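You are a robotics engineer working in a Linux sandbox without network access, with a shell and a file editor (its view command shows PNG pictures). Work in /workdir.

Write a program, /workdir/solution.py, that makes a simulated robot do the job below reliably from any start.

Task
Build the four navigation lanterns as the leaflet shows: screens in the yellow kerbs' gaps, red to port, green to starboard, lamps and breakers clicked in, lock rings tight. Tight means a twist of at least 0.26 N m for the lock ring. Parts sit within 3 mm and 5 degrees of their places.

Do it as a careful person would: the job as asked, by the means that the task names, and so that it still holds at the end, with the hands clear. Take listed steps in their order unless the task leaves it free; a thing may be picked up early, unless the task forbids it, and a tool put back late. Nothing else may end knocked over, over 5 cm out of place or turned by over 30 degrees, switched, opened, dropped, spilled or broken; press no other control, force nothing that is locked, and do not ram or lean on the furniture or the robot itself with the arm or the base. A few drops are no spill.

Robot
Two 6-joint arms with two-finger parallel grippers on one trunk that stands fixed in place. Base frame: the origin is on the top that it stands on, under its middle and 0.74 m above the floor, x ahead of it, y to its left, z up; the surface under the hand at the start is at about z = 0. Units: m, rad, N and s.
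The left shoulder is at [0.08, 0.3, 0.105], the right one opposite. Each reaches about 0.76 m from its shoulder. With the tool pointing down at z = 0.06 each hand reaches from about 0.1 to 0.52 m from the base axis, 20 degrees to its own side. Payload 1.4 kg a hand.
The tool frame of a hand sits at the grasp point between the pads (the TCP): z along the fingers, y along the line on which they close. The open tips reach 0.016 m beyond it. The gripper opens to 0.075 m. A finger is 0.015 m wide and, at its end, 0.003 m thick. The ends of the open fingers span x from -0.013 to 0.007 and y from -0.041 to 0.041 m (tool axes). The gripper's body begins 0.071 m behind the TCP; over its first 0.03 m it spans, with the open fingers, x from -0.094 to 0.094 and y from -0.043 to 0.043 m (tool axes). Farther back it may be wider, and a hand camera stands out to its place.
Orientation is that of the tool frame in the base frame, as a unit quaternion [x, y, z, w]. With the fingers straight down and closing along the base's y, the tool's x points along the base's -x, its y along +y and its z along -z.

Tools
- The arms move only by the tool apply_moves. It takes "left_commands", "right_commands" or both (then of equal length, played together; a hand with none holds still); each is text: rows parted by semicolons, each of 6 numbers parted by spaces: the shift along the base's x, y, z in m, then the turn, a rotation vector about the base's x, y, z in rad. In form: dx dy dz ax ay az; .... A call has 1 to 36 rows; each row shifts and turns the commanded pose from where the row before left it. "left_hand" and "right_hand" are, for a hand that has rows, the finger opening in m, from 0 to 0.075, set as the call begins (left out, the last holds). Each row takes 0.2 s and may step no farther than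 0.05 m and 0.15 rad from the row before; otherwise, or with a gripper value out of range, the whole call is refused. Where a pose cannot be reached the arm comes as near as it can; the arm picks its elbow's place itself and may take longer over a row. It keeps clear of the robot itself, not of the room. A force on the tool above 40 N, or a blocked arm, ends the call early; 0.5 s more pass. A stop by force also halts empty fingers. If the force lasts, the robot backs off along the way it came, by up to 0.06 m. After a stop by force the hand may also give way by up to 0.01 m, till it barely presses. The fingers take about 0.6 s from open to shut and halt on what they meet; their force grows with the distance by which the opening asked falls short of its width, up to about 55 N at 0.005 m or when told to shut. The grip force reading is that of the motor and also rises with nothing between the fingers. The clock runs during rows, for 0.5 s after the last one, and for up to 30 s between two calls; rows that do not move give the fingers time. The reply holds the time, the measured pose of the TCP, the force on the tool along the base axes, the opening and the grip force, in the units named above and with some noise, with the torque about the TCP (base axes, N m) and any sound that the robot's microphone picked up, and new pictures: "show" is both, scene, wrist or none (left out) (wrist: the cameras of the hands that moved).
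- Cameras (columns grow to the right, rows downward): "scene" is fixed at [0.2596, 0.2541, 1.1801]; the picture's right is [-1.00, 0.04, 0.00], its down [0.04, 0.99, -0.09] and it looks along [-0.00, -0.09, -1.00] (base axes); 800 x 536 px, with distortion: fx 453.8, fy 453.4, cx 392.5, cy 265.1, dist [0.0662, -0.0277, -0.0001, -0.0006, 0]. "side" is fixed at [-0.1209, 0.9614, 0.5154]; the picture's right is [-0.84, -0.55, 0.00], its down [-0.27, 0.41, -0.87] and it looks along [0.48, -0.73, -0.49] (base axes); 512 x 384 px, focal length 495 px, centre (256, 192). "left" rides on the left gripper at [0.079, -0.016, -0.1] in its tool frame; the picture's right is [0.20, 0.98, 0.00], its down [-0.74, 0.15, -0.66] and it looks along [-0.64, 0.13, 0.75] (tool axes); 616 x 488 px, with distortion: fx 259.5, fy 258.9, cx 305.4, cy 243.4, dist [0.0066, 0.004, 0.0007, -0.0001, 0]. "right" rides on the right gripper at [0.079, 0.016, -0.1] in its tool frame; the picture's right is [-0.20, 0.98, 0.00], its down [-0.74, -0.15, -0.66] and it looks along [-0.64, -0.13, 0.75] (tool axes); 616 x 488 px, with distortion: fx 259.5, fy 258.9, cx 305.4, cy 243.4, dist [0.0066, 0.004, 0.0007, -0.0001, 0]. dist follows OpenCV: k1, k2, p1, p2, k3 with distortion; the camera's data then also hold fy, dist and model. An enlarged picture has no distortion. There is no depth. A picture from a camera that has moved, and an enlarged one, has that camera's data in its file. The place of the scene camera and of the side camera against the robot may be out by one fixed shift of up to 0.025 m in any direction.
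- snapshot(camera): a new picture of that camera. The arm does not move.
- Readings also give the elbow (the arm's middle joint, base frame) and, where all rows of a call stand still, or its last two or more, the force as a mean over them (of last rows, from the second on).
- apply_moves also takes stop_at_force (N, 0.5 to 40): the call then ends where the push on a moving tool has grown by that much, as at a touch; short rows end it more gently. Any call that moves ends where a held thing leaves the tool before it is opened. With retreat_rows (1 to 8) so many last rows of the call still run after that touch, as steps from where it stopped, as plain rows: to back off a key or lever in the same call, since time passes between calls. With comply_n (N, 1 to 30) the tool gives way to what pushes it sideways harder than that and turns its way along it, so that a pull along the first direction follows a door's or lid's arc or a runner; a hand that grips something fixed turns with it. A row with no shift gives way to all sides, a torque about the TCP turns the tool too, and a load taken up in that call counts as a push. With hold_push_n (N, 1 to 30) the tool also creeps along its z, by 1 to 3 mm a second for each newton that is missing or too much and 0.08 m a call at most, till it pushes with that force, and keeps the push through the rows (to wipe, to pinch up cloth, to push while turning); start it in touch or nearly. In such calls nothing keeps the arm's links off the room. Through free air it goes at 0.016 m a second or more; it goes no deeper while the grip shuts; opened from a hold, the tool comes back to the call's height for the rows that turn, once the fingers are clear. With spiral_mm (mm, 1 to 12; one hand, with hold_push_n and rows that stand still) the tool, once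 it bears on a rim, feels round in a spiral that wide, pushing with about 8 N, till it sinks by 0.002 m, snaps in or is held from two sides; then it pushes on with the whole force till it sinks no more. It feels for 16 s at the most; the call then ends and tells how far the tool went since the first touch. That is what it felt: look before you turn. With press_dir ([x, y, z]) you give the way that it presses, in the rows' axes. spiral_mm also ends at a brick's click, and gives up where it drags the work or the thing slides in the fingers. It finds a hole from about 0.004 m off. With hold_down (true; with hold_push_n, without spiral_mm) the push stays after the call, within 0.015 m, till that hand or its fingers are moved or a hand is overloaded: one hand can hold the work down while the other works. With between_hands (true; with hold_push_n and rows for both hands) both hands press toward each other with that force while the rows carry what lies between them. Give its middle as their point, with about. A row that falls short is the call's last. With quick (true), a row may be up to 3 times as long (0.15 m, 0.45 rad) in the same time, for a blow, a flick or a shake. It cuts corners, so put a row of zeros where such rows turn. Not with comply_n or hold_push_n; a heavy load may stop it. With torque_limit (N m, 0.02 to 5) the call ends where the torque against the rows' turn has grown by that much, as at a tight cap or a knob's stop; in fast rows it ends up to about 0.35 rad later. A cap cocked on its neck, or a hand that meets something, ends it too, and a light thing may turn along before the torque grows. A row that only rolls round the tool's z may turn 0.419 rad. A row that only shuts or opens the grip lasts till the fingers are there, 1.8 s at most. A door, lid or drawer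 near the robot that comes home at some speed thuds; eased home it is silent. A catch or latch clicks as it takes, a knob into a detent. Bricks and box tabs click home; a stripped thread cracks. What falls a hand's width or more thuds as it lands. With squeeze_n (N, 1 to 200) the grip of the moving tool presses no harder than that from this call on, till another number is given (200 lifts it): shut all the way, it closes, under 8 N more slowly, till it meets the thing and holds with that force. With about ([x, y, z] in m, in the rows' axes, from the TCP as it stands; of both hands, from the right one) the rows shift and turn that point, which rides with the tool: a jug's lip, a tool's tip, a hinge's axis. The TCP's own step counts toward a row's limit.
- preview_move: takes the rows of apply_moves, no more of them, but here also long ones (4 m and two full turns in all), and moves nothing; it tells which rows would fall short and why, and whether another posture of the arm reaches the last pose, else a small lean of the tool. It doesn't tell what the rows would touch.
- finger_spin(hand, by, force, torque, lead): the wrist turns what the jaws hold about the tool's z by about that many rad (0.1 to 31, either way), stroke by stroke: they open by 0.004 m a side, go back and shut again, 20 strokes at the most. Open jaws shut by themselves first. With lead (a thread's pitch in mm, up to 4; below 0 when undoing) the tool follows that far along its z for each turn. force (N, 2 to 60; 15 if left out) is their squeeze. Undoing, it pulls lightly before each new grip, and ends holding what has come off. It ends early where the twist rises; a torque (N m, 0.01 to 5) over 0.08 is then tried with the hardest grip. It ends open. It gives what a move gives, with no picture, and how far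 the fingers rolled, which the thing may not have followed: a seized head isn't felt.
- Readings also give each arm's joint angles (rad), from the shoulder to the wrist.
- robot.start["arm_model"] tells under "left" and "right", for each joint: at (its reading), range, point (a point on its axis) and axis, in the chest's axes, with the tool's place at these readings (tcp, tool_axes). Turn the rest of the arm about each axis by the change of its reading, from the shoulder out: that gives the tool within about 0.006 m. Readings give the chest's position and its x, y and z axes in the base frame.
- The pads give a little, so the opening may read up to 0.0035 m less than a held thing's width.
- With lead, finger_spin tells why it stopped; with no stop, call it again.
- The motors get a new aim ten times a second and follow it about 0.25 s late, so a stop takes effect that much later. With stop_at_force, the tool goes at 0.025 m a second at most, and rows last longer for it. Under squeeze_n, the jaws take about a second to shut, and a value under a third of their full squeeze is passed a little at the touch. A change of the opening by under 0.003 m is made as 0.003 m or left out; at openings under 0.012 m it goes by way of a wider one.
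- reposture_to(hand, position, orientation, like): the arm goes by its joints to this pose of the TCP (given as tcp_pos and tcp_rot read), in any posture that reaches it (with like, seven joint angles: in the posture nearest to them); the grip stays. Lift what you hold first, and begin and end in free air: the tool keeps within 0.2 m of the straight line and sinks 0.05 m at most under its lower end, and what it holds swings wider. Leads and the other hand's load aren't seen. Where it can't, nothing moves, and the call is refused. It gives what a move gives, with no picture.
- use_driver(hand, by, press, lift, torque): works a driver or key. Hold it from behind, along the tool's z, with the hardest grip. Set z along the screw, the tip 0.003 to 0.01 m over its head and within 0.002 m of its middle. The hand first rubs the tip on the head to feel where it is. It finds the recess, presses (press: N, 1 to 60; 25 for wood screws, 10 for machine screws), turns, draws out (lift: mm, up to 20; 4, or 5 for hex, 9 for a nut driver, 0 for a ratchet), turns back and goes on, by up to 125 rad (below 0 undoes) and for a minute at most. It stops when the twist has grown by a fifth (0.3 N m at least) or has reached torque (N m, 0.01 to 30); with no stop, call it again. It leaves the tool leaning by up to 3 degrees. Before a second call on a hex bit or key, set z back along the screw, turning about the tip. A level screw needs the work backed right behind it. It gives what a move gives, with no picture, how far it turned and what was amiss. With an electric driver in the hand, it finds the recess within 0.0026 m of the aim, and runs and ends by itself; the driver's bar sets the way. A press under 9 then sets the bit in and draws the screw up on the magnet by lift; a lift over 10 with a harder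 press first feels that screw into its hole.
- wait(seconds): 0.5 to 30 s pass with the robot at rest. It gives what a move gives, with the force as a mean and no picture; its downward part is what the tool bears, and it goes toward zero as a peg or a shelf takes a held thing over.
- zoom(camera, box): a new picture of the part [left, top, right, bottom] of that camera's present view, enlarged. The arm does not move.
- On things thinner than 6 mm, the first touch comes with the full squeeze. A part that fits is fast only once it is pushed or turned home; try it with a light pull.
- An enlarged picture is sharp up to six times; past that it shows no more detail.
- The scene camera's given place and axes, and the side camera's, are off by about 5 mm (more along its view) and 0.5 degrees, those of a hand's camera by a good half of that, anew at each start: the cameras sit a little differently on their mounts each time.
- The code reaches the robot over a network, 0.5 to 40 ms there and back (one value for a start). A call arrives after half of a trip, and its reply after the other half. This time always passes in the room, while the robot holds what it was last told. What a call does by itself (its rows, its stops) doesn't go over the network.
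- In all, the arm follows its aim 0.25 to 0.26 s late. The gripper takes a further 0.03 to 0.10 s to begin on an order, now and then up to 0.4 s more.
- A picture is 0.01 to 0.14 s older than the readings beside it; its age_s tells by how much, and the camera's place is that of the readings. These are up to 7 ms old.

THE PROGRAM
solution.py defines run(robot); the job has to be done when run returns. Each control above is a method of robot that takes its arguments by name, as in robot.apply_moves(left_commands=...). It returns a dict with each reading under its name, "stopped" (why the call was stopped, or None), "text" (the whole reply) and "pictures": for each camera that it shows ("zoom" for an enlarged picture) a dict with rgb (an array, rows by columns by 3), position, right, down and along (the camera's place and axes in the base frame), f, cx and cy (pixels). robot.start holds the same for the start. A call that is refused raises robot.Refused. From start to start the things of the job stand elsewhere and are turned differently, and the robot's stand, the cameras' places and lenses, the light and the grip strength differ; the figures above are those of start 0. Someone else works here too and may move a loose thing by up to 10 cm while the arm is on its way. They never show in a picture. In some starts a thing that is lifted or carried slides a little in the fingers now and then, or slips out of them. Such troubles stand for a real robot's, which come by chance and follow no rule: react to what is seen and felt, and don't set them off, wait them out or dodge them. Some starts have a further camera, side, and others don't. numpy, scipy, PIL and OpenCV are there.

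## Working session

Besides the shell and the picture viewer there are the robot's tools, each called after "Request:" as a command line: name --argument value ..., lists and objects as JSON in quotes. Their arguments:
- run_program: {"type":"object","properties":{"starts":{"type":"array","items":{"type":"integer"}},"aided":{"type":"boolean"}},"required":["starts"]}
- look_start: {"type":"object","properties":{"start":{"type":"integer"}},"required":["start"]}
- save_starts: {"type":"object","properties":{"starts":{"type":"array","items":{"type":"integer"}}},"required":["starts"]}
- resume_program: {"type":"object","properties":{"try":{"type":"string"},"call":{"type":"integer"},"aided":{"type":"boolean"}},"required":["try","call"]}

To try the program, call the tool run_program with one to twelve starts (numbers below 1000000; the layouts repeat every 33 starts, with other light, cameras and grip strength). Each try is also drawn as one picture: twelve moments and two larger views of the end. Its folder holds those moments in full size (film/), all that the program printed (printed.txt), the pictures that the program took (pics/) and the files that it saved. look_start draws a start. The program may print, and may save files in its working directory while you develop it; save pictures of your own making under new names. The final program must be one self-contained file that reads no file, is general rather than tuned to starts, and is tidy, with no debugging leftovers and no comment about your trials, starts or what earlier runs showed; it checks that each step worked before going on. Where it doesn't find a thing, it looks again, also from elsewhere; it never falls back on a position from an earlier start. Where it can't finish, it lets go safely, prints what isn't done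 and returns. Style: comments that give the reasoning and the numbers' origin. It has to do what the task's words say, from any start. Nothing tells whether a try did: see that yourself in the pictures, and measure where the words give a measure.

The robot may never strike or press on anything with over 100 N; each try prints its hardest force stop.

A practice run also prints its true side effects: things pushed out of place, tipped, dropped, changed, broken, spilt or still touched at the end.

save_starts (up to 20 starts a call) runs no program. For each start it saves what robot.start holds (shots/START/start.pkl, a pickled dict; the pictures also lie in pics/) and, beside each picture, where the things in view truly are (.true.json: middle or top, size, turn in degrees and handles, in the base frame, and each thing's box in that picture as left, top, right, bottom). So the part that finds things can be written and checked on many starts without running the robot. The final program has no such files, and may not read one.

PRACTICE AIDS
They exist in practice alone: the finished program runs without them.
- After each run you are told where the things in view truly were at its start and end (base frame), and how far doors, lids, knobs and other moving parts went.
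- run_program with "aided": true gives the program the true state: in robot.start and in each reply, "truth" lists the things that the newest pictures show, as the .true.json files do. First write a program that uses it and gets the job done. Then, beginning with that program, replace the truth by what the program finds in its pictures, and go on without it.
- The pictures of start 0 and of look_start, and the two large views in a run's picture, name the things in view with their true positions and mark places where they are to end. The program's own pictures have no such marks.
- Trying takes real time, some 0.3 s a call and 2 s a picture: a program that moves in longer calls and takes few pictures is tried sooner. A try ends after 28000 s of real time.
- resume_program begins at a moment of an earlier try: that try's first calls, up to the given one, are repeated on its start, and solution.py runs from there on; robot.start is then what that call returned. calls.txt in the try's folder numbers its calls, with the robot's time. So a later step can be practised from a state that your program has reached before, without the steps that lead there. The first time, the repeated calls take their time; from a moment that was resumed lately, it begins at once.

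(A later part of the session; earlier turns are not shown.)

```bash
cd /workdir && cat src/e_plan.py
```

```text
# ------------------------------------------------------------------------------------------- ways to hold a part

def free_opening(width, spare=14 * MM):
    """The opening at which the fingers pass a part with room to spare."""
    return min(width + spare, FULLY_OPEN)


def grip_table(rows):
    """Grips as an array of records, from rows of pinch, height (mm), lean (degrees), spare opening (mm) and doubt.

    A pinch is a frame on the part's underside, its y along the line on which the fingers close, a width and a doubt.
    The tool may lean about that line by any angle: over a standing part it leans little, over a lying one by about
    a right angle. Half of that serves both, and so stands a lying part up. The doubt adds to a grip's cost.
    """
    return np.rec.array([(raised(frame, height * MM) @ turn(1, -lean * DEG) @ DOWN @ shift(*-PAD), width,
                          free_opening(width, spare * MM), doubt + more)
                         for (frame, width, doubt), height, lean, spare, more in rows],
                        dtype=[('pose', float, (4, 4)), ('width', float), ('opening', float), ('doubt', float)])


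def pinch(width, heading=0.0, doubt=0.0):
    return turn(2, heading * DEG), width * MM, doubt


class Kind:
    """A kind of part: its shape, the turns that leave it looking the same, how it can rest and how it is held."""

    LEANS = (0, 6, 14, 24, 35, 45, 52, 65, 78, 90, 105, 120, 135, 155, 180, -8, -20, -33, -40, -45, -50, -60, -75, -90,
             -105, -120, -135, -155)

    def __init__(self, name, shape, pinches, heights, symmetries, rests, squeeze, stands=(), odd=()):
        """`heights` (mm): where the pads go when the hand comes from the part's top, side and bottom."""
        self.name, self.shape, self.symmetries, self.rests, self.squeeze = name, shape, symmetries, rests, squeeze
        self.round, self.stands = len(symmetries) > 2, list(stands)
        self.grips = grip_table((one, np.interp(abs(lean), [0, 45, 90, 135, 180], heights), lean, 14, 0)
                                for one, lean in itertools.product(pinches, self.LEANS))
        # Less sure grips, for a part that is hemmed in or far off: near its ends, or with the fingers barely open.
        top = shape.height / MM - 5
        self.odd_grips = grip_table([*odd, *((one, height, lean, spare, 11 / spare) for one, height, lean, spare in
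                                             itertools.product(pinches, np.linspace(min(heights) - 2, top, 4),
                                                               range(-180, 180, 5), (14, 7)))])


def resting(shape, T):
    """A shape turned by T, with its middle over the origin and its lowest point on the bench."""
    x, y, _ = carry(T, shape.middle)
    return shift(-x, -y, -carry(T, shape.hull)[:, 2].min()) @ T


SPINS = turn(2, np.arange(0, 360, 15) * DEG)
ON_SIDE, ON_HEAD = turn(1, np.pi / 2), turn(1, np.pi)


def screen_kind(name, shape):
    """A screen is held across its outside wherever both touching lines fit on the pads, or else by its wall's top."""
    tube, pinches, by_wall = shape.solids[0], [], []
    for frame in turn(2, np.arange(0, 360, 12) * DEG):
        along, across = frame[:3, :2].T
        sides = heading_of(np.array([-across, across]))
        first, second = carry(turn(2, np.clip(sides, -tube.half, tube.half)), [tube.outer, 0, 0])
        skew = abs((second - first) @ along)
        if skew < 5 * MM:  # the more skew they are, the sooner a pad slides off the wall's end
            pinches.append((shift(*(first + second) / 2) @ frame, (second - first) @ across, skew / (4 * MM)))
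        for side in sides[np.abs(sides) < tube.half - 30 * DEG]:
            middle = shift(*carry(turn(2, side), [tube.inner, 0, 0])) @ frame  # a flat finger bridges the wall's curve
            by_wall += [((middle @ shift(0.07 * MM * lean), 7 * MM, 2), 31, lean, 13, 0) for lean in range(-55, 56, 5)]
    return Kind(name, shape, pinches, (24, 24, 18, 12, 12), np.array([np.eye(4), shift(z=shape.height) @ turn(0, np.pi)]),
                [resting(shape, T) for T in (np.eye(4), ON_SIDE, inv(ON_SIDE))], 15, odd=by_wall)


LAMPS = Kind('lamp', LAMP, [pinch(18)], (28, 33, 27, 22, 22), SPINS,
             [resting(LAMP, T) for T in (ON_SIDE, np.eye(4), ON_HEAD)], 30,
             odd=[((turn(0, side * np.pi / 2), LAMP.height, 0), 21, lean, spare, 7 / spare)  # end to end
                  for side, lean, spare in itertools.product((-1, 1), (0, 5, 10), (14, 7))])
SCREENS = [screen_kind('wide screen', WIDE_SCREEN), screen_kind('narrow screen', NARROW_SCREEN),
           screen_kind('medium screen', MEDIUM_SCREEN)]
# A lens on its side rests on its flange and its top rim, 3.8 degrees from level.
LENSES = Kind('lens', LENS, [pinch(42)], (32, 35, 27, 18, 18), SPINS,
              [resting(LENS, T) for T in (np.eye(4), turn(1, 93.8 * DEG), ON_HEAD)], 20)
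RINGS = Kind('lock ring', RING, [pinch(58)], (7, 8, 7, 7, 7), SPINS,
             [resting(RING, T) for T in (np.eye(4), ON_SIDE, ON_HEAD)], 25)
BREAKERS = Kind('breaker', BREAKER, [pinch(20), pinch(8, 90, 0.2)], (24, 26, 22, 18, 18), SPINS[::12],
                [resting(BREAKER, T) for T in (ON_SIDE, turn(0, np.pi / 2), ON_HEAD)], 40, stands=[shift(z=5 * MM)])


class Part:
    def __init__(self, kind, colour, pose, score=1.0):
        self.kind, self.shape, self.colour, self.pose = kind, kind.shape, colour, pose
        self.score = score  # how sure the sighting of it was, up to 1
        self.built = False

    def middle(self):
        return carry(self.pose, self.shape.middle)

    def __str__(self):
        return f'{self.colour} {self.kind.name}'.strip()


class Hold:
    """A part in the fingers: its pose in the tool's frame, and the opening that the grip showed."""

    def __init__(self, part, pose, width):
        self.part, self.shape, self.pose, self.width = part, part.shape, pose, width


# ---------------------------------------------------------------------------------------------------- clearance

class Prism:
    """An obstacle: a box in its own frame, with its outline widened all round by a radius."""

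    def __init__(self, pose, half_x, half_y, radius, bottom, top):
        self.pose, self.inverse = pose, inv(pose)
        self.half, self.radius = np.array([half_x, half_y, (top - bottom) / 2]), radius
        self.middle = np.array([0.0, 0.0, (top + bottom) / 2])

    def distance(self, P):
        beyond = np.abs(P @ self.inverse[:3, :3].T + (self.inverse[:3, 3] - self.middle)) - self.half
        aside = np.maximum(beyond[..., :2], 0)
        aside = np.hypot(aside[..., 0], aside[..., 1]) + np.minimum(beyond[..., :2].max(axis=-1), 0) - self.radius
        above = beyond[..., 2]
        return np.hypot(np.maximum(aside, 0), np.maximum(above, 0)) + np.minimum(np.maximum(aside, above), 0)


def post(x, y, radius, top):
    return Prism(shift(x, y), 0, 0, radius, -0.05, top)


def prism_round(shape, pose):
    """The obstacle that a part makes."""
    half = np.ptp(shape.hull, axis=0) / 2
    radius = 0 if shape is BREAKER else half[:2].min()
    return Prism(pose @ shift(*shape.middle[:2]), half[0] - radius, half[1] - radius, radius, 0, shape.height)


def clearance(centres, radii, obstacles):
    """The least gap between some obstacles and each set of balls; beyond 3 cm it isn't worked out."""
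    gap = np.full(len(centres), 0.03)
    if len(centres):
        anchor = centres[0]
        spread = np.linalg.norm(centres - anchor, axis=-1).max(axis=0) + radii
        for obstacle in obstacles:
            near = obstacle.distance(anchor) < spread + 0.03
            if near.any():
                gap = np.minimum(gap, (obstacle.distance(centres[:, near]) - radii[near]).min(axis=1))
    return gap


def rod(a, b, radius):
    """The obstacle that a link between two points makes."""
    along = unit(b - a)
    pose = shift(*a) @ turn(2, heading_of(along)) @ turn(1, np.arccos(along[2]))
    return Prism(pose, 0, 0, radius, -radius, np.linalg.norm(b - a) + radius)


def body_balls(arm, q, tools, openings):
    """Centres and radii of balls that outline an arm in some postures; the last eight are its two long links."""
    hand = HAND_BALLS[arm.side]
    centres = carry(tools, hand[:, :3]) + (tools[:, None, :3, 1] * hand[:, 4:] * np.reshape(openings, (-1, 1, 1)))
    joints = carry(arm.stand(), link_points(q))
    links = [joints[:, k] + share * (joints[:, k + 1] - joints[:, k]) for k in (0, 1) for share in (0.25, 0.5, 0.75, 1)]
    return np.concatenate([centres, np.stack(links, axis=1)], axis=1), np.r_[hand[:, 3], [0.045] * len(links)]


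MAST = np.array([(0, 0, 0), (-0.18, 0, 0.56)])  # it leans back from between the arms; sizes from pictures


def trunk_of(arm):
    return shift(*(arm.stand()[:3, 3] + arm.other.stand()[:3, 3]) / 2 - [FOOT[arm.side][0], 0, 0])


def robot_stand(arm):
    """The mast with its foot, and the arms' foot plates."""
    trunk = trunk_of(arm)
    return [rod(*carry(trunk, MAST), 0.025), post(*trunk[:2, 3], 0.055, 0.08),
            *(Prism(one.stand(), 0.036, 0.1, 0, -0.05, 0.02) for one in (arm, arm.other))]


def robot_gap(arm, centres, radii):
    """The gap, up to 6 cm, from an arm's balls to the stand, the parked arm and its own shoulder.

    The robot keeps clear of itself by its own model, and refuses rows at which this gap is under 5 to 25 mm.
    """
    other, radii = arm.other, radii + 0.03
    joints = [other.stand()[:3, 3], *carry(other.stand(), link_points(other.parked)), other.tool_at(other.parked)[:3, 3]]
    gap = clearance(centres, radii, robot_stand(arm) + [rod(a, b, 0.055) for a, b in zip(joints, joints[1:])])
    return 0.03 + np.minimum(gap, clearance(centres[:, :-8], radii[:-8], [post(*arm.stand()[:2, 3], 0.04, 0.14)]))


# ------------------------------------------------------------------------------------------------------ planning

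def grip_costs(arm, tools, openings, rise, obstacles, on_bar, lenient=False):
    """How awkward some tool poses are for an arm that has to rise straight from them; inf where it can't.

    A plan keeps margins; `lenient` lets a grip that has come out a little different use them up.
    """
    lean, cost = np.pi - lean_of(tools), np.full(tools.shape[:-2], np.inf)
    fit = (lean < ((51 if on_bar else 75) + 8 * lenient) * DEG) & (np.abs(tools[..., 2, 1]) < 0.28 + 0.1 * lenient)
    q, q_over = arm.joints_for(tools[fit]), arm.joints_for(raised(tools[fit], rise))
    slack = np.minimum(slack_of(q), slack_of(q_over))
    reached = slack > (0.1 if lenient else 1.2) * DEG
    fit[fit] = reached
    tools, openings = tools[fit], np.broadcast_to(openings, fit.shape)[fit]
    centres, radii = body_balls(arm, q[reached], tools, openings)
    above = centres[..., 2] - radii
    tips, rest = above[:, :16].min(axis=1), above[:, 16:].min(axis=1)  # only the fingers' ends may skim the bench
    gap = np.minimum(clearance(centres, radii, obstacles), np.minimum(rest, 3 * tips))
    own_gap = np.minimum(robot_gap(arm, centres, radii),
                         robot_gap(arm, *body_balls(arm, q_over[reached], raised(tools, rise), FULLY_OPEN)))
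    failures = sum((np.linalg.norm(tools[:, :3, 3] - T[:3, 3], axis=1) < 0.02)
                   & ((tools[:, :3, :3] * T[:3, :3]).sum(axis=(1, 2)) > 1 + 2 * np.cos(22 * DEG)) for T in arm.shunned)
    # Each term is about 1 where it begins to matter: a 45 degree lean, a 5 mm gap, 3 degrees from a limit.
    cost[fit] = np.where((gap > (-3 if lenient else 2.5) * MM) & (own_gap > 0),
                         (4 if on_bar else 1) * (lean[fit] / (45 * DEG)) ** 2 + (5 * MM / np.maximum(gap, MM / 2)) ** 2
                         + (3 * DEG / slack[reached]) ** 2 + np.maximum(4 - own_gap / 0.01, 0) ** 2 + 20 * failures
                         + 8 * np.abs(tools[:, 2, 1]) + 0.1 * q[reached, 5] ** 2, np.inf)
    return cost


class Place:
    """A pose for a part, the height to which it is lifted straight from there, and how the arms can hold it so."""

    def __init__(self, pose, rise, on_bar=False):
        self.pose, self.rise, self.on_bar = pose, rise, on_bar
        self.grips = self.costs = self.tools = None  # for each arm and grip: the cost, and the best of the alike tool poses

    def rate(self, kind, grips, arms, obstacles):
        tools = (self.pose @ kind.symmetries)[None] @ grips.pose[:, None]
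        costs = np.array([grip_costs(arm, tools, grips.opening[:, None], self.rise, obstacles, self.on_bar) for arm in arms])
        self.grips, self.tools = grips, tools[np.arange(len(tools)), costs.argmin(axis=-1)]
        self.costs = costs.min(axis=-1) + (4 if self.on_bar else 1) * grips.doubt
        return self


class Transfer:
    """The best way to take a part from one place to another in one grip."""

    EFFORT, PER_METRE = 6.0, 4.0  # of one more grip and of carrying, in the units of a grip's cost

    def __init__(self, start, end):
        costs = start.costs + end.costs
        self.arm, _ = best = np.unravel_index(costs.argmin(), costs.shape)
        self.start, self.end, self.grip = start, end, start.grips[best[1]]
        self.takes = start.tools[best]  # the tool's pose
        self.cost = costs.min() + self.EFFORT + self.PER_METRE * np.linalg.norm(end.pose[:3, 3] - start.pose[:3, 3])


def cost_of(route):
    return sum(transfer.cost for transfer in route)


def cheapest_route(start, goal, relays):
    """The transfers that bring a part to its goal, by way of up to three relay places."""
    best = {place: [Transfer(start, place)] for place in [goal] + relays}
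    for _ in range(3):
        reached = [place for place in relays if np.isfinite(cost_of(best[place]))]
        if reached:
            so_far = np.array([cost_of(best[place]) + place.costs.ravel() for place in reached])
            spots = np.array([place.pose[:3, 3] for place in reached])
            for place in [goal] + relays:
                carrying = Transfer.PER_METRE * np.linalg.norm(spots - place.pose[:3, 3], axis=1)
                via = reached[((so_far + place.costs.ravel()).min(axis=1) + carrying).argmin()]
                best[place] = min(best[place], best[via] + [Transfer(via, place)], key=cost_of)
    return best[goal]


def lifted_joints(q, height, most_out=1.0):
    """A posture with the wrist raised and perhaps drawn in; the hand swings outward where the wrist demands it."""
    wrist = link_points(q)[3]
    for swing, inward in itertools.product(np.arange(0, 1.6, 0.05), np.arange(0, 0.12, 0.02)):
        out = np.clip(np.hypot(wrist[0], wrist[1]) - inward, min(0.2, np.hypot(wrist[0], wrist[1])), most_out)
        lifted = np.r_[q[0], arm_plane_joints(out, wrist[2] + height, pitch_of(q) - swing), q[4:]]
        if slack_of(lifted) > min(slack_of(q), 2 * DEG) - 1e-6:
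            return lifted
    return q


def path_gap(arm, postures, obstacles):
    """The least gap along a path, less what its ends already lack; 12 mm or more counts as free."""
    q = joint_path(postures, 0.04)
    tools = arm.tool_at(q)
    centres, radii = body_balls(arm, q, tools, arm.held.width if arm.held else arm.opening)
    if arm.held:
        load = carry(tools @ arm.held.pose, arm.held.shape.hull[::2])
        centres, radii = np.concatenate([load, centres], axis=1), np.r_[np.zeros(load.shape[1]), radii]
    gap = np.concatenate([np.minimum(clearance(some, radii, obstacles), robot_gap(arm, some, radii) - 0.01)
                          for some in np.array_split(centres, 6) if len(some)])
    gap = np.minimum(gap, (centres[..., 2] - radii).min(axis=1))
    way = np.r_[0, np.linalg.norm(np.diff(centres, axis=0), axis=-1).max(axis=1).cumsum()]
    allowed = np.minimum(gap[0] - MM + 0.1 * way, gap[-1] - MM + 0.1 * (way[-1] - way))
    return (gap + np.maximum(12 * MM - allowed, 0)).min()


def paths_to(arm, goal):
    """Ways to a posture, low ones first, so that a slip falls least; the last ones draw the hand well in."""
    start = arm.joints()
    yield [start, goal]
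    for most_out, height in itertools.product((1.0, 0.28, 0.18), (0.02, 0.04, 0.07, 0.11, 0.16)):
        (up, down), inner = ([lifted_joints(q, height, out) for q in (start, goal)] for out in (1.0, most_out))
        if most_out < 1:
            yield [start, up, *inner, down, goal]
        yield [start, *inner, goal]
    for height, lead in itertools.product((0.04, 0.1), (0, 1)):
        up, down = lifted_joints(start, height), lifted_joints(goal, height)
        yield [start, up, np.r_[up[0], down[1:]] if lead else np.r_[down[0], up[1:]], down, goal]
        yield [start, up, *[np.r_[q[0], FOLDED] for q in (up, down)][lead:], down, goal]


def free_path(arm, goal, obstacles, beyond=()):
    """Postures that lead to `goal` clear of everything. The robot also has to allow the postures `beyond` it."""
    tight = []
    for path in paths_to(arm, goal):
        gap = path_gap(arm, path, obstacles)
        if gap >= 12 * MM and arm.may_swing([*path[1:], *beyond]):
            return path[1:]
        if 5 * MM < gap < 12 * MM:
            tight.append((gap, path[1:]))
    for _, path in sorted(tight, key=lambda one: -one[0]):
        if arm.may_swing([*path, *beyond]):
            return path
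    raise NoWay(f'the {arm.side} arm has no free way there')
```

```bash
cd /workdir && cat src/f_bench.py src/h_hands.py
```

```text
# ---------------------------------------------------------------------------------------------------- the bench

BAR = Bar()
# The bar is screwed to the middle of a 0.85 by 1.4 m top with a wall at its far edge. In the bar's frame:
WALL_X, SIDE_Y = 0.42, 0.75  # other furniture may stand right beside the top
IN_USE = (-0.41, 0.38, -0.68, 0.68)
CELL = 4 * MM  # of the grid that is laid over this part of it
TABS, TABS_X = Block(30, 410, 0, 3), -25 * MM  # the steel tabs at the board's ends
BOARD_CORNERS = np.array(list(itertools.product(BOARD[:2], BOARD[2:], (0, BOARD_TOP))))


def level_grid(frame, x0, x1, y0, y1, pitch):
    x, y = np.meshgrid(np.arange(x0, x1, pitch), np.arange(y0, y1, pitch), indexing='ij')
    return carry(frame, np.stack([x, y, 0 * x], axis=-1))


def rough_bars(view):
    """Likely poses of the bar ahead of the robot, by its red-brown board round the pale lanterns and labels."""
    pitch, reach, margins = 4 * MM, 0.36, np.array([-0.11, 0.06, -0.21, 0.21])
    board = level_grid(shift(z=BOARD_TOP), *margins, pitch)
    bare = ((board[..., 0] > -0.068) & (board[..., 0] < BOARD[1]) & (np.abs(board[..., 1]) < BOARD[3])
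            & ~BAR.contains(board, 3 * MM))
    found = []
    for frame in shift(0.38) @ turn(2, np.arange(-60, 61, 3) * DEG):
        pixels = view.project(level_grid(raised(frame, BOARD_TOP), *margins + reach * np.array([-1, 1, -1, 1]), pitch))
        red, green, _ = np.moveaxis(np.log(view.sample(pixels) + 5), -1, 0)
        shown = view.shows(pixels)
        # The board's red exceeds its green by 0.3 to 0.7 (log) more than that of the bench does, or 0.15 in glare.
        brown = np.clip((red - green - np.percentile((red - green)[shown], 35) - 0.05) / 0.15, 0, 1) * shown
        scores = cv2.matchTemplate(brown.astype(np.float32), np.where(bare, 1, -0.7).astype(np.float32), cv2.TM_CCORR)
        for _ in range(3):
            _, score, _, (j, i) = cv2.minMaxLoc(scores)
            cv2.circle(scores, (j, i), 20, -1e6, -1)
            found.append((score, frame @ shift(i * pitch - reach, j * pitch - reach)))
    chosen = []
    for _, pose in sorted(found, key=lambda one: -one[0]):
        if all(np.linalg.norm(pose[:3, 3] - other[:3, 3]) > 0.04 for other in chosen):
            chosen.append(pose)
    return chosen[:8]


def fit_bar_from_above(view, rough):
    return fit_pose([view], BAR, rough, rough, [8 * MM, 8 * MM, 25 * MM, 0.05 * DEG, 0.05 * DEG, 2 * DEG],
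                    np.array([12, 8, 5, 3, 2, 1, 1]) * MM)


class Clutter:
    """An obstacle: the marked cells of the bench's grid, up to one height."""

    def __init__(self, bar, marked, top):
        self.inverse, self.top = inv(bar @ shift(IN_USE[0], IN_USE[2])), top
        self.away = np.minimum(cv2.distanceTransform((~marked).view(np.uint8), cv2.DIST_L2, 5) * CELL, 1)

    def distance(self, P):
        at = np.round(carry(self.inverse, P)[..., :2] / CELL).astype(int)
        i, j = np.moveaxis(np.clip(at, 0, np.array(self.away.shape) - 1), -1, 0)
        return np.hypot(self.away[i, j], np.maximum(P[..., 2] - self.top, 0))


class Bench:
    """What is known of the bench: the bar's pose, the parts, and everything else that is in the way."""

    def __init__(self):
        self.bar = None
        self.parts, self.fixtures, self.clutter = [], [], []
        self.unseen = None  # a Clutter of the cells that no picture has shown

    def on_bar(self, station, x=0.0, z=0.0):
        return self.bar @ shift(x, STATION_Y[station], z)

    def loose(self, kind=None, colour=None):
        return [part for part in self.parts if not part.built and kind in (None, part.kind)
                and colour in (None, part.colour)]

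    def forget(self, part):
        self.parts = [other for other in self.parts if other is not part]

    def obstacles(self, without=None):
        x0, x1, _, y1 = BOARD
        found = [Prism(self.bar @ shift((x0 + x1) / 2), (x1 - x0) / 2, y1, 0, -0.05, BOARD_TOP),
                 Prism(self.bar @ shift(TABS_X), TABS.x, TABS.y, 0, -0.05, TABS.top)]
        for station in range(4):
            found += [Prism(self.on_bar(station), 0, 0, radius * MM, 0, top)
                      for radius, top in ((30, FOOT_TOP), (24.5, NECK_TOP), (17, COLLAR_TOP))]
            found.append(Prism(self.on_bar(station, HOLDER_X), 9 * MM, 15 * MM, 0, 0, HOLDER_TOP))
        return found + self.fixtures + self.clutter + [prism_round(part.shape, part.pose) for part in self.parts
                                                       if part is not without]

    def hides(self, P, without=None):
        """Whether points lie in the bar or in a part that stands on it."""
        inside = BAR.contains(carry(inv(self.bar), P), -0.4 * MM)
        for part in self.parts:
            if part.built and part is not without:
                inside |= part.shape.contains(carry(inv(part.pose), P), 0)
        return inside

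    def free_spots(self, part, arm):
        """Spots on the bench where a part may be set down for a new grip, the roomiest and handiest first."""
        x, y = np.meshgrid(np.arange(-0.27, 0.24, 0.015), np.arange(-0.58, 0.58, 0.015))
        spots = carry(self.bar, np.c_[x.ravel(), y.ravel(), np.full(x.size, 5 * MM)])
        ranges = np.array([np.linalg.norm(spots - foot, axis=1) for foot in FOOT.values()])
        room = np.min([obstacle.distance(spots) for obstacle in self.obstacles(part) + [self.unseen]]
                      + [obstacle.distance(spots) - 0.04 for obstacle in robot_stand(arm)], axis=0) - part.shape.radius
        # The arms are most nimble about 0.28 m from their feet; a spot that both reach is worth more.
        merit = (np.minimum(room, 0.06) - 0.15 * np.abs(ranges - 0.28).min(axis=0)
                 + 0.02 * np.clip((0.52 - ranges.max(axis=0)) / 0.1, 0, 1))
        merit[(room < 15 * MM) | (spots[:, 0] < 0.05) | (ranges.min(axis=0) > 0.5)] = -np.inf
        chosen = []
        while len(chosen) < 24 and np.isfinite(merit.max()):
            chosen.append(spots[merit.argmax()])
            merit[np.linalg.norm(spots - chosen[-1], axis=1) < 0.06] = -np.inf
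        return [shift(x, y) for x, y, _ in chosen]

    def swing(self, arm, q, beyond=(), **options):
        """Takes an arm to a posture by a free way."""
        arm.swing(free_path(arm, q, self.obstacles(), beyond), **options)

    def try_swing(self, arm, q):
        try:
            if joint_distance(arm.joints(), q) > 0.1:
                self.swing(arm, q)
            return True
        except Trouble:
            return False

    def has_room(self, arm, q):
        q = np.atleast_2d(q)
        return clearance(*body_balls(arm, q, arm.tool_at(q), FULLY_OPEN), self.obstacles()) > 0.015

    def cover_built(self, view):
        for part in self.parts:
            if part.built:
                view.cover(carry(part.pose, part.shape.hull))

    def search_bar(self, view):
        """Finds the bar in a picture from an arm that is not yet calibrated, and so up to 30 mm and 8 degrees off."""
        eye, fits = view.pose, []
        for roll in np.array([0, -3, 3, -6, 6]) * DEG:
            start = eye @ turn(2, roll) @ inv(eye) @ self.bar
            for pixels in likely_shifts(view, BAR, start, 0.28 * view.focal[0], 3):
                pan, tilt = np.arctan(pixels / view.focal)
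                T = eye @ turn(1, pan) @ turn(0, -tilt) @ inv(eye) @ start
                fits.append(self.fit_bar(view, T, 30 * MM, (12, 8, 5, 3, 2)))
        fit = max(fits, key=lambda fit: fit.support * fit.count ** 0.25)
        return self.fit_bar(view, fit.pose, 30 * MM, (8, 5, 5, 3, 3, 2, 1, 1))

    def fit_bar(self, view, start, doubt, reaches):
        return fit_pose([view], BAR, start, view.tool, [doubt / 2] * 3 + [doubt / 0.4] * 3, np.array(reaches) * MM,
                        expected=self.bar)

    def sight_bar(self, arm):
        """Takes a picture and corrects the arm's pose by the bar, if enough of that is in view."""
        view = arm.look()
        arm.cover_hand(view)
        self.cover_built(view)
        fit = self.fit_bar(view, self.bar, 4 * MM, (3, 2, 1, 1))
        if fit.support < 0.8:
            fit = max(fit, self.fit_bar(view, self.bar, 4 * MM, (8, 5, 3, 2, 1, 1)), key=lambda fit: fit.support)
        if DEBUG: note('sight', view, BAR, fit, self.bar, keep=fit.support < 0.7)
        if fit.support > 0.55 and fit.count > 60:
            arm.take_sighting(view, self.bar @ inv(fit.pose) @ view.pose)

    def viewpoints(self, arm):
        """Postures from which the hand sees the bar well from a safe height, the most different ones first."""
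        q = np.random.default_rng(0).uniform([-1.6, -0.9, 0.6, -0.3, -0.7, -1.6], [1.6, 1.1, 2.5, 1.45, 0.7, 1.6],
                                             (20000, 6))
        tools = arm.tool_at(q)
        lanterns = np.array([self.on_bar(k, HOLDER_X / 2, FOOT_TOP)[:3, 3] for k in range(4)])
        seen = carry(inv(tools @ arm.camera_in_tool()), lanterns)
        well = ((np.abs(seen[..., :2]) < seen[..., 2:] * [0.8, 0.55]).all(axis=-1)
                & (np.linalg.norm(seen, axis=-1) < 0.4)).sum(axis=1)
        range_ = np.linalg.norm(seen, axis=-1).min(axis=1)
        fit = ((well >= 2) & (tools[:, 2, 3] > 0.11) & (tools[:, 2, 3] < 0.2) & (lean_of(tools) > 130 * DEG)
               & (slack_of(q) > 5 * DEG))
        centres, radii = body_balls(arm, q[fit], tools[fit], FULLY_OPEN)
        fit[fit] = np.minimum(clearance(centres, radii + 0.02, self.obstacles()), robot_gap(arm, centres, radii) - 0.02) > 0.025
        fit &= range_ < np.percentile(range_[fit], 20) + 0.06
        q, chosen = q[fit], [np.argmin(range_[fit] - 0.03 * well[fit])]
        for _ in range(13):
            chosen.append(np.linalg.norm(q[:, None] - q[chosen], axis=-1).min(axis=1).argmax())
        return q[chosen]

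    def calibrate(self, arm):
        """Fits the arm's model to eight views of the bar."""
        tips_found = False
        for q in self.viewpoints(arm):
            if len(arm.sightings) == 8 or not self.try_swing(arm, q):
                continue
            tips_found = tips_found or arm.find_fingertips([arm.look(OpenFingertips().points)])
            view = arm.look()
            arm.cover_hand(view)
            fit = self.search_bar(view) if len(arm.sightings) < 3 else self.fit_bar(view, self.bar, 10 * MM, (8, 5, 3, 2, 1, 1))
            if DEBUG: note('calib', view, BAR, fit, self.bar, keep=fit.support < 0.7, more=tips_found)
            if tips_found and fit.support > 0.72 and fit.count > 200:
                arm.learn(view, self.bar @ inv(fit.pose) @ view.pose)
        if len(arm.sightings) < 4:
            raise Trouble(f'the {arm.side} arm could not be calibrated on the bar')

# ------------------------------------------------------------------------------------------------------ handling

LOOK_RISE = 0.035  # from this far over its grip, the hand's camera sees a part clear of the fingers
CLOSE_REACHES = np.array([3, 2, 1, 0.6, 0.5]) * MM
GOOD_FIT, POOR_FIT = 0.7, 0.46  # in a close view a right fit mostly finds 0.8 of the edges, a wrong one under 0.4


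def fit_resting(view, shape, expected, turns, hidden):
    """Finds a resting part within 12 mm of where it is expected, trying some turns about the vertical."""
    middle = shift(*carry(expected, shape.middle))
    tries = [middle @ turn(2, angle) @ inv(middle) @ expected for angle in turns]
    _, pixels, T = max(((*best_shift(view, shape, T, 12 * MM, hidden), T) for T in tries), key=lambda one: one[0])
    T, fits = slid(view, T, pixels, middle[:3, 3]), []
    for farther in np.array([0, -5, 5]) * MM:  # away from the bar, the hand's height may be a few millimetres off
        start = shift(*farther * unit(middle[:3, 3] - view.pose[:3, 3])) @ T
        fits.append(fit_pose([view], shape, start, shift(*carry(T, shape.middle)),
                             [5 * MM, 5 * MM, 1.5 * MM, 0.3 * DEG, 0.3 * DEG, 10 * DEG], CLOSE_REACHES, hidden, T))
        if fits[-1].support > GOOD_FIT:
            break
    return max(fits, key=lambda fit: fit.support)


def nearest_alike(kind, pose, like):
    """Of the poses in which a part looks as it does at `pose`, the one turned least from `like`."""
    if kind.round:
        return pose @ turn(2, heading_of(pose[:3, :3].T @ like[:3, 0]))
    return max(pose @ kind.symmetries, key=lambda T: np.trace(T[:3, :3].T @ like[:3, :3]))


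def padded(shape, pose, factor):
    """A shape's outline points, spread out round its middle."""
    return carry(pose, shape.middle + (shape.hull - shape.middle) * factor)


def tips_on(tool, point):
    """The pose, turned like `tool`, at which the shut fingers' lowest edge, or their flat end, is on a point."""
    ends = np.array([(FINGER_FRONT, 0, FINGER[0, 0]), (FINGER[0, 1], 0, FINGER[0, 0])])
    heights = carry(tool, ends)[:, 2]
    touching = ends[heights.argmin()] if np.ptp(heights) > MM else ends.mean(axis=0)
    return shift(*point - carry(tool, touching)) @ tool


class Hands:
    """Picks parts up and puts them down. A part that is held is not among the bench's."""

    def __init__(self, arms, bench, survey):
        self.arms, self.bench, self.survey = arms, bench, survey

    def travel(self, arm, T, rise, **options):
        """Takes the tool by a free way to a height over a pose, with the other arm folded away to its own side."""
        if not self.bench.try_swing(arm.other, arm.other.parked):
            raise Trouble(f'the {arm.other.side} arm is in the way')
        arm.rest = np.zeros(6)
        over, at = arm.joints_for(np.array([raised(T, rise), T]))
        try:
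            if not slack_of(np.array([over, at])).min() > -1 * DEG:
                raise NoWay(f'the {arm.side} arm does not reach that far')
            self.bench.swing(arm, over, [np.clip(at, JOINT_LOW, JOINT_HIGH)], **options)
        except Trouble:
            arm.shunned.append(T)
            raise

    def route(self, part, goal):
        """The transfers that bring a part to a place, setting it down on the way where it has to be."""
        kind, obstacles = part.kind, self.bench.obstacles(part)
        start, grips = Place(part.pose, LOOK_RISE), kind.grips
        if start.rate(kind, grips, self.arms, obstacles).costs.min() > 3:
            costs = start.rate(kind, kind.odd_grips, self.arms, obstacles).costs
            grips = np.r_[grips, kind.odd_grips[np.unique(costs.argsort(axis=1)[:, :15])]].view(np.recarray)
        route, relays = [Transfer(*(place.rate(kind, grips, self.arms, obstacles) for place in (start, goal)))], []
        if not np.isfinite(start.costs.min() + goal.costs.min()):
            return route
        upright, lying = ([rest for rest in kind.rests if low < rest[2, 2] <= high] for low, high in ((0.9, 1), (-0.9, 0.9)))
        spots = self.bench.free_spots(part, self.arms[0])
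        # A part that stands is the easier to take again, and stays where it is put.
        for batch, rests in ((spots, upright), (spots[:8], lying), (spots[8:], lying)):
            if cost_of(route) < (2 if rests is upright else 4) * Transfer.EFFORT * len(route):
                break
            for spot, rest in itertools.product(batch, rests):
                spins = SPINS[:1] if kind.round and rests is upright else SPINS[::2]
                relays += [Place(spot @ spin @ rest, LOOK_RISE).rate(kind, grips, self.arms, obstacles) for spin in spins]
            route = cheapest_route(start, goal, relays)
        return route

    def locate(self, arm, part):
        """Corrects a resting part's pose by a close picture."""
        view = arm.look(padded(part.shape, part.pose, 1.3))
        arm.cover_hand(view)
        for other in self.bench.parts:
            ranges = [np.linalg.norm(one.middle() - view.pose[:3, 3]) for one in (other, part)]
            if 0.04 < ranges[0] < ranges[1] - 0.015:
                view.cover(carry(other.pose, other.shape.hull))
        spins = (0,) if part.kind.round and abs(part.pose[2, 2]) > 0.9 else np.array([0, -12, 12]) * DEG
        fit = fit_resting(view, part.shape, part.pose, spins, lambda P: self.bench.hides(P, part))
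        if DEBUG: note('locate', view, part.shape, fit, part.pose)
        if fit.support < POOR_FIT or fit.count < 25:
            self.bench.forget(part)
            self.survey.look_with(arm)
            raise Trouble(f'the {part} is not where it was')
        part.pose = nearest_alike(part.kind, fit.pose, part.pose)

    def pick(self, part, transfer):
        arm = self.arms[transfer.arm]
        grip = inv(part.pose) @ transfer.takes
        self.travel(arm, transfer.takes, LOOK_RISE, opening=FULLY_OPEN)
        self.locate(arm, part)
        T = part.pose @ grip
        arm.shunned.append(T)  # till the grip has worked
        self.grasp(arm, part, T, LOOK_RISE, transfer.grip.width, transfer.grip.opening)
        arm.lift(LOOK_RISE)
        arm.shunned.pop()
        return arm

    def grasp(self, arm, part, T, rise, width, opening):
        """Comes down to the tool pose T and shuts the fingers on a part."""
        self.bench.forget(part)
        left = arm.descend(T, rise, opening=opening)
        if DEBUG: print('   at grip', s6(step_between(T, arm.tool())))
        if left > 5 * MM:
            raise Trouble(f'the fingers came down on something at the {part}')
        found = arm.set_fingers(0, part.kind.squeeze)
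        if DEBUG: print(f'   gripped {found / MM:.1f} of {width / MM:.1f}', arm.read('finger_force'))
        if not width - 5 * MM < found < width + 3 * MM:
            arm.set_fingers(free_opening(max(width, found)))
            raise Trouble(f'the fingers missed the {part}')
        pose = inv(arm.tool()) @ part.pose
        pose[1, 3] = (inv(T) @ part.pose)[1, 3]  # the fingers centre what they take
        arm.held, part.built = Hold(part, pose, found), False

    def measure_hold(self, arm):
        """Corrects the held part's pose in the fingers by a close picture; it may have slid and turned there."""
        hold = arm.held
        if not arm.still_holds():
            raise Trouble(f'the {hold.part} slipped out of the fingers')
        view = arm.look(padded(hold.shape, arm.tool() @ hold.pose, 1.3))
        to_tool, pads, expected = inv(view.tool), view.tool @ shift(*PAD), view.tool @ hold.pose

        def hidden(P):
            return in_fingers(carry(to_tool, P), view.opening, 0.7 * MM) | self.bench.hides(P)

        def fit_from(start):
            return fit_pose([view], hold.shape, start, pads, [2 * MM, 0.5 * MM, 2 * MM, 1 * DEG, 4 * DEG, 3 * DEG],
                            CLOSE_REACHES, hidden)

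        best = fit_from(expected)
        merit = best.support + 0.05
        for angle in (0, -12, 12, -25, 25):
            if best.support < GOOD_FIT + 0.1 * (angle == 0):
                T = pads @ turn(1, angle * DEG) @ inv(pads) @ expected
                fit = fit_from(slid(view, T, best_shift(view, hold.shape, T, 12 * MM, hidden)[1], pads[:3, 3], False))
                if fit.support - 0.15 * (angle != 0) > merit:  # a turn is rare, and needs clear evidence
                    best, merit = fit, fit.support - 0.15 * (angle != 0)
        if DEBUG: note('hold', view, hold.shape, best, expected, hidden, frame=pads)
        if best.support > 0.35:
            hold.pose = to_tool @ best.pose

    def tool_for(self, arm, pose):
        """The tool's pose, close to its present turn, that puts the held part at `pose`."""
        return nearest_alike(arm.held.part.kind, pose, arm.tool() @ arm.held.pose) @ inv(arm.held.pose)

    def carry_over(self, arm, poses, rise, on_bar, extra=0.0):
        """Takes the held part over the handiest of some poses, each with an `extra` cost; gives that pose."""
        for _ in range(4):
            tools = poses @ inv(arm.held.pose)
            costs = extra + grip_costs(arm, tools, free_opening(arm.held.width, 7 * MM), rise, self.bench.obstacles(),
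                                       on_bar, lenient=True)
            best = np.unravel_index(costs.argmin(), costs.shape)
            if not np.isfinite(costs[best]):
                break
            try:
                self.travel(arm, tools[best], rise)
                return poses[best]
            except NoWay as trouble:
                print(trouble)
        raise Trouble(f'the {arm.held.part} is not held in a way that lets it be put there')

    def release(self, arm, pose, rise):
        """Lets go of a part that has come to rest. The load comes off first, or the soft arm would spring down."""
        part = arm.held.part
        arm.follow([arm.tool()])
        arm.set_fingers(free_opening(arm.held.width))
        arm.held, part.pose, part.score = None, pose, 1.0
        self.bench.parts.append(part)
        arm.lift(rise)

    def set_down(self, arm, poses, extra=0.0):
        """Stands the held part on the bench in the handiest of some poses."""
        pose = self.carry_over(arm, poses, LOOK_RISE, False, extra)
        self.measure_hold(arm)
        T = self.tool_for(arm, pose)
        left = arm.descend(raised(T, -2 * MM), LOOK_RISE)
        if DEBUG: print('   set down', s6(step_between(T, arm.tool())))
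        if left > 10 * MM:
            arm.shunned.append(T)
            raise Trouble(f'something lies where the {arm.held.part} was to go')
        self.release(arm, T @ arm.held.pose, LOOK_RISE)

    def put_aside(self, arm):
        """Sets the held part down wherever the arm best can: at rest if it may be, else just as it is held."""
        hold, kind = arm.held, arm.held.part.kind
        rests = kind.rests + [resting(hold.shape, DOWN @ hold.pose)]
        poses = np.array(self.bench.free_spots(hold.part, arm))[:, None, None] @ SPINS[:, None] @ np.array(rests)
        order = 0.1 * np.arange(len(poses))[:, None, None]
        self.set_down(arm, poses, np.r_[[4 - 4 * rest[2, 2] for rest in kind.rests], 15] + order)
```

```bash
cd /workdir && cat src/i_job.py
```

```text
# ------------------------------------------------------------------------------------------------------- the job

STATIONS = ('port', 'masthead', 'stern', 'starboard')


class Seat:
    """Where a part belongs. Heights are those of the part's underside over the bench, in mm.

    It comes down from `clear`, can hang up on some `rims`, comes to rest at `rests`, and is pressed or screwed on from
    there to `home`. It passes the first rim best a little `aside`, along its own x.
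    """

    def __init__(self, station, kind, colour, clear, rims, rests, home, x=0.0, heading=0.0, aside=0.0):
        self.station, self.kind, self.colour = station, kind, colour
        self.on_bar = shift(x, STATION_Y[station], rests * MM) @ turn(2, heading)
        self.rise, self.sink, self.aside = (clear - rests) * MM, (rests - home) * MM, aside * MM
        self.rims = (np.array(rims) - rests) * MM
        self.part, self.snapped, self.done = None, False, False
        self.turned = 0.0  # how far a lock ring has been screwed on

    def __str__(self):
        return f'{STATIONS[self.station]} {self.kind.name}'


def leaflet_steps():
    """The leaflet's five steps, each with its four seats from port to starboard."""
    stations, facing = range(4), KERBS[:, 0] + np.pi
    return [[Seat(k, LAMPS, 'white', 50, [41.2], 28, 26) for k in stations],
            [Seat(k, SCREENS[sort], colour, 75, [41.2], 35.8, 35.8, heading=facing[k])
             for k, sort, colour in zip(stations, (0, 1, 2, 0), ('black', 'blue', 'grey', 'black'))],
            # A lens has most play round a screen when it is aimed toward the screen's middle.
            [Seat(k, LENSES, colour, 79, [71.8, 41.2], 35.8, 35.8, heading=facing[k], aside=aside)
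             for k, colour, aside in zip(stations, ('red', 'clear', 'clear', 'green'), (0.4, 4, 0.6, 0.4))],
            [Seat(k, RINGS, 'black', 93, [75], 33, 29) for k in stations],
            [Seat(k, BREAKERS, colour, 40, [29.9], 23, 22, x=HOLDER_X)
             for k, colour in enumerate(('purple', 'red', 'orange', 'purple'))]]


class Job:
    # Each try is aimed this far along the hand's camera's line of sight, where a picture tells least.
    AIMS = np.array([0, 0, 2, -2, 0, 0]) * MM
    THREAD_PITCH = 2 * MM
    # A free-running ring reads up to 0.18 N m from the joints' friction, so this reading means 0.37 N m or more.
    TIGHT = 0.55

    def __init__(self, robot):
        self.rig, self.bench = Rig(robot), Bench()
        self.arms = left, right = [Arm(self.rig, side) for side in FOOT]
        left.other, right.other = right, left
        self.survey = Survey(self.rig, self.bench, self.arms)
        self.hands = Hands(self.arms, self.bench, self.survey)
        self.steps = leaflet_steps()
        self.seats = [seat for step in self.steps for seat in step]

    def prepare(self):
        for arm in self.arms:
            arm.swing([np.r_[arm.joints()[0], FOLDED], arm.parked])  # back and up, over everything
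        self.survey.find_bar()
        for arm in self.arms:  # as far aside as the room allows, now that it is known
            any(self.bench.has_room(arm, q) and self.bench.try_swing(arm, q) for q in map(arm.turned_out, (1.0, 0.8, 0.6)))
        if self.survey.find_bar() < 0.6:
            raise Trouble('the scene camera does not show the bar')
        for arm in self.arms:
            self.bench.try_swing(arm.other, arm.other.parked)
            self.bench.calibrate(arm)
        self.survey.search(len(self.seats))

    def build(self):
        for number, step in enumerate(self.steps):
            for _, seat in itertools.product(range(6), step):
                # Nothing goes on a lantern that lacks an earlier part; the breakers stand apart.
                ready = seat.kind is BREAKERS or number == 0 or self.steps[number - 1][seat.station].done
                if ready and not seat.done:
                    self.attempt(seat)

    def attempt(self, seat):
        if DEBUG: print(f'== {seat} t={self.rig.readings["clock"]:.0f} cpu={time.process_time():.0f}')
        self.rig.snapped = seat.snapped
        try:
            if seat.part is None:
                self.bring(seat)
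            if seat.kind is RINGS:
                self.screw(seat)
            elif seat.sink:
                self.click(seat)
            seat.done = True
        except Trouble as trouble:
            print(f'{seat}: {trouble}')
            seat.snapped = self.rig.snapped
            self.clear_hands()
            if self.survey.sure_parts() < len(self.seats):
                self.survey.search(len(self.seats))

    def clear_hands(self):
        """Lifts the hands off the work and sets down what they hold."""
        for arm, first in itertools.product(self.arms, (True, False, False, False)):
            try:
                if not arm.still_holds() and arm.opening == 0:
                    arm.follow([arm.tool()])
                    arm.set_fingers(free_opening(arm.read('gripper_width')))
                if first and arm.tool()[2, 3] < 0.1:
                    arm.lift(min(0.1 - arm.tool()[2, 3], 0.06))
                if arm.still_holds():
                    self.hands.put_aside(arm)
            except Trouble as trouble:
                print(trouble)

    def bring(self, seat):
        """Fetches the handiest part of the right sort, by way of other grips if need be, and puts it in its seat."""
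        goal = Place(self.bench.bar @ seat.on_bar, seat.rise, on_bar=True)
        for _ in range(5):
            self.survey.check()
            routes = {part: self.hands.route(part, goal) for part in self.bench.loose(seat.kind, seat.colour)}
            if not routes:
                raise Trouble('the part is not to be seen')
            part = min(routes, key=lambda part: cost_of(routes[part]) + 20 * (part.score < Survey.SURE))
            if not np.isfinite(cost_of(routes[part])):
                raise Trouble('no arm can bring the part there')
            transfer = routes[part][0]
            if DEBUG: route_note(part, routes[part])
            arm = self.hands.pick(part, transfer)
            if transfer.end is goal:
                return self.insert(arm, seat)
            self.hands.set_down(arm, transfer.end.pose @ part.kind.symmetries)
        raise Trouble('the part does not come within reach')

    def insert(self, arm, seat):
        """Puts the held part into its seat. Where that fails, it is lifted, measured and aimed anew."""
        pose, part, spin = self.bench.bar @ seat.on_bar, arm.held.part, 0.0
        self.hands.carry_over(arm, pose @ part.kind.symmetries, seat.rise, True)
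        for along in self.AIMS:
            self.hands.measure_hold(arm)
            T = self.hands.tool_for(arm, pose @ turn(2, spin))
            T = shift(*along * unit(T[:2, 0])) @ T
            if DEBUG: T = shift(*test_offset(seat)) @ T
            T = self.lower(arm, T, seat)
            if T is not None and self.held_in_seat(arm, pose):
                width, seat.arm, seat.tool = arm.held.width, arm, T
                self.hands.release(arm, nearest_alike(part.kind, pose, T @ arm.held.pose), seat.rise)
                part.built = True
                if self.sits(arm, part):
                    seat.part = part
                    return
                self.hands.grasp(arm, part, T, seat.rise, width, free_opening(width))
            arm.lift(seat.rise + pose[2, 3] - (arm.tool() @ arm.held.pose)[2, 3])
        raise Trouble('the part does not go in')

    def lower(self, arm, T, seat):
        """Lowers the held part past each rim toward the tool pose T. Gives the pose it ends at, or None."""
        pose = self.bench.bar @ seat.on_bar
        aside = shift(*seat.aside * pose[:2, 0])
        at = aside @ raised(T, seat.rise)
        arm.settle(at, 1 * MM, tries=1)
        self.bench.sight_bar(arm)
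        arm.settle(at, 0.4 * MM)
        if DEBUG: print('   over', s6(step_between(at, arm.tool())))
        for rim in [*seat.rims, 2 * MM]:
            # 5 mm beyond a rim the soft arm pushes with under 3 N, too little to tip a part in the fingers.
            goal = aside @ raised(T, rim - 5 * MM)
            middle = raised(goal, (at[2, 3] - goal[2, 3]) / 2)
            arm.follow(line_between(at, middle, 4 * MM) + line_between(middle, goal, 4 * MM), pause=1)
            if DEBUG: print('   down', round(rim / MM - 5, 1), s6(step_between(T, arm.tool())))
            if arm.height_over(goal) > 2.2 * MM and arm.height_over(T) > 2.7 * MM:
                if not self.feel_way(arm, goal, 3.5 * DEG * (seat.kind in SCREENS)):
                    return None
                if rim < 0.02:  # this rim guides the part right into its seat
                    T = shift(*arm.tool()[:2, 3] - goal[:2, 3]) @ T
            at, aside = goal, np.eye(4)
        return T if arm.height_over(T) < 3.2 * MM else None

    @staticmethod
    def feel_way(arm, T, twist):
        """Slides a part that hangs on a rim over T round and round, pressing lightly, until it drops in.

        The sideways push grows so slowly that the spiral's turns lie closer together than the seat is wide.
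        """
        T = raised(T, arm.height_over(T))
        axis = shift(*(T @ arm.held.pose)[:3, 3])
        for first in np.arange(0, 20, 2):
            turns = first + np.arange(1, 17) / 8
            twists = axis @ turn(2, twist * np.sin(2 * np.pi * turns * 1.6)) @ inv(axis) @ T
            push = (1.2 + 0.15 * turns) * np.exp(2j * np.pi * turns)
            arm.push([*twists, T, T], [*np.c_[push.real, push.imag, np.full(16, -1.7)], -2.5 * UP, -3.5 * UP])
            if DEBUG: print('   feel', first, s6(step_between(T, arm.tool())))
            if arm.height_over(T) < -2.5 * MM:
                return True
        return False

    def held_in_seat(self, arm, pose):
        """Whether the part has gone down with the tool; on a rim it may have slid or tipped in the fingers instead."""
        self.hands.measure_hold(arm)
        stands = arm.tool() @ arm.held.pose
        if DEBUG: print('   in seat', s6(step_between(nearest_alike(arm.held.part.kind, pose, stands), stands)))
        return carry(stands, arm.held.shape.middle)[2] - carry(pose, arm.held.shape.middle)[2] < 3.5 * MM

    def sits(self, arm, part):
        """Whether a part on the bar is seen in its place. If it is seen elsewhere nearby, its pose is corrected."""
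        for _ in range(2):
            view = arm.look(padded(part.shape, part.pose, 1.3))
            arm.cover_hand(view)
            hidden = lambda P: self.bench.hides(P, part)
            fits = [fit_pose([view], part.shape, raised(part.pose, height), shift(*part.middle()),
                             [1.5 * MM, 1.5 * MM, 3 * MM, 2 * DEG, 2 * DEG, 6 * DEG], CLOSE_REACHES, hidden, part.pose)
                    for height in (0, 5 * MM)]
            fit = max(fits, key=lambda fit: fit.support + 0.05 * (fit is fits[0]))
            if DEBUG: note('seated', view, part.shape, fit, part.pose, hidden, more=[round(f.support, 2) for f in fits])
            moved = np.linalg.norm(carry(fit.pose, part.shape.middle) - part.middle())
            spin = 0 if part.kind.round else step_between(part.pose, fit.pose)[5]
            if fit.support > POOR_FIT and moved < 3.2 * MM and abs(spin) < (4 if part.kind in SCREENS else 10) * DEG:
                return True
            self.bench.sight_bar(arm)
        return False

    def click(self, seat):
        """Presses a lamp or a breaker home with the shut fingers' tips, harder and harder until it snaps."""
        arm, part = seat.arm, seat.part
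        top = carry(self.bench.bar @ seat.on_bar, [0, 0, part.shape.height])
        T = tips_on(seat.tool, top)
        if not 5 * MM < arm.height_over(T) < 0.05 or np.linalg.norm(arm.tool()[:2, 3] - T[:2, 3]) > 0.03:
            self.hands.travel(arm, T, 0.02)
            self.bench.sight_bar(arm)
        arm.set_fingers(0, 20)
        arm.settle(raised(T, 8 * MM), 0.6 * MM)
        arm.follow([raised(T, 5 * MM), raised(T, 2 * MM), T])
        force = 0
        # They snap at 16 to 26 N, and the robot stops by itself at 40 N. Tips that sink far have slid off.
        while not self.rig.snapped and force < 60 and arm.read('ft_force')[2] < 32 and arm.height_over(T) > -9 * MM:
            force, before = max(force + 4, 12), force
            arm.push([T] * 4, -np.outer(np.linspace(before, force, 5)[1:], UP))
            if DEBUG: print('   press', force, s6(step_between(T, arm.tool())), arm.read('ft_force'))
        arm.push([T] * 4, -np.outer(np.linspace(force, 0, 5)[1:], UP))
        arm.lift(0.02)
        if not self.rig.snapped:
            raise Trouble('the part does not click in')
        part.pose = raised(part.pose, -seat.sink)

    def best_stroke(self, seat):
        """The arm, the grip and the first and last heading of the longest clockwise stroke round a ring."""
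        grips, obstacles = RINGS.grips.pose[:5], self.bench.obstacles(seat.part)
        tools, options = (self.bench.bar @ seat.on_bar @ SPINS)[None] @ grips[:, None], []
        for arm in self.arms:
            low, high = (grip_costs(arm, tools, 0.07, rise, obstacles, True) for rise in (5 * MM, seat.rise))
            for half in (4, 3, 2, 1):  # in steps of 15 degrees
                costs = np.max([high] + [np.roll(low, k, axis=1) for k in range(-half, half + 1)], axis=0) + 16 / half
                grip, middle = np.unravel_index(costs.argmin(), costs.shape)
                options.append((costs.min() + 2 * (arm is not seat.arm), arm, grips[grip],
                                (middle + half) * 15 * DEG, (middle - half) * 15 * DEG))
        cost, *stroke = min(options, key=lambda option: option[0])
        if DEBUG: print('   stroke', round(cost, 1), stroke[0].side, round(180 - lean_of(stroke[1]) / DEG), np.array(stroke[2:]) / DEG)
        if not np.isfinite(cost):
            raise Trouble('no arm can turn the ring')
        return stroke

    def screw(self, seat):
        """Screws a lock ring down, stroke by stroke, until the twist shows it tight."""
        arm, grip, first, last = self.best_stroke(seat)

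        def tool_at(heading, lower=0.0):
            sunk = min(seat.turned / (2 * np.pi) * self.THREAD_PITCH, seat.sink)
            return raised(self.bench.bar @ seat.on_bar, -sunk - lower) @ turn(2, heading) @ grip

        def turn_to(start, end, lower):
            arm.follow([tool_at(a, lower) for a in np.linspace(start, end, 2 + int(abs(end - start) / 0.125))[1:]])

        heading = (first + last) / 2
        self.hands.travel(arm, tool_at(heading), seat.rise, opening=0.07)
        self.bench.sight_bar(arm)
        if arm.descend(tool_at(heading), seat.rise) > 5 * MM:
            raise Trouble('the fingers came down on something')
        twist, stiff, squeeze, limit = 0.0, 0.0, 24, seat.turned + 7 * np.pi  # it takes two turns
        while twist < self.TIGHT and seat.turned < limit:
            turn_to(heading, first, 0)
            heading, slipped = first, 0.0
            found = arm.set_fingers(0, squeeze)
            if abs(found - RINGS.grips.width[0]) > 4 * MM:
                raise Trouble('the fingers missed the ring')
            while twist < self.TIGHT and heading > last + 1e-3 and slipped < 20 * DEG:
                # The twist rises within 10 degrees, and fingers that slip much farther would walk off the ring.
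                step = min(20 * DEG if stiff < 0.25 else 4 * DEG, heading - last)
                turn_to(heading, heading - step, 2 * MM)
                heading, seat.turned, twist = heading - step, seat.turned + step, arm.read('moment')[2]
                slipped, stiff = slipped + step * (twist > 0.25), max(twist, stiff - 0.03)
                if DEBUG: print(f'   turn {seat.turned / DEG:.0f} {twist:.2f}', s6(step_between(tool_at(heading), arm.tool())), arm.read('ft_force'), found)
            squeeze += 8 * (slipped >= 20 * DEG)
            arm.follow([arm.tool()])
            arm.set_fingers(0.07)
        turn_to(heading, (first + last) / 2, 0)
        arm.lift(seat.rise)
        if twist < self.TIGHT:
            raise Trouble('the ring does not take the thread')
        seat.part.pose = raised(self.bench.bar @ seat.on_bar, -seat.sink)
        self.sits(arm, seat.part)

    def leave(self):
        self.clear_hands()
        for arm in self.arms:
            self.bench.try_swing(arm, arm.parked)


def run(robot):
    job = Job(robot)
    if DEBUG: JOB.append(job)
    try:
        job.prepare()
        job.build()
    except (Trouble, robot.Refused) as trouble:
        print(f'Giving up: {trouble}')
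    if job.bench.bar is not None:
        job.leave()
    undone = [str(seat) for seat in job.seats if not seat.done]
    print(f'Not done: {", ".join(undone)}.' if undone else 'All four lanterns are built.')
```

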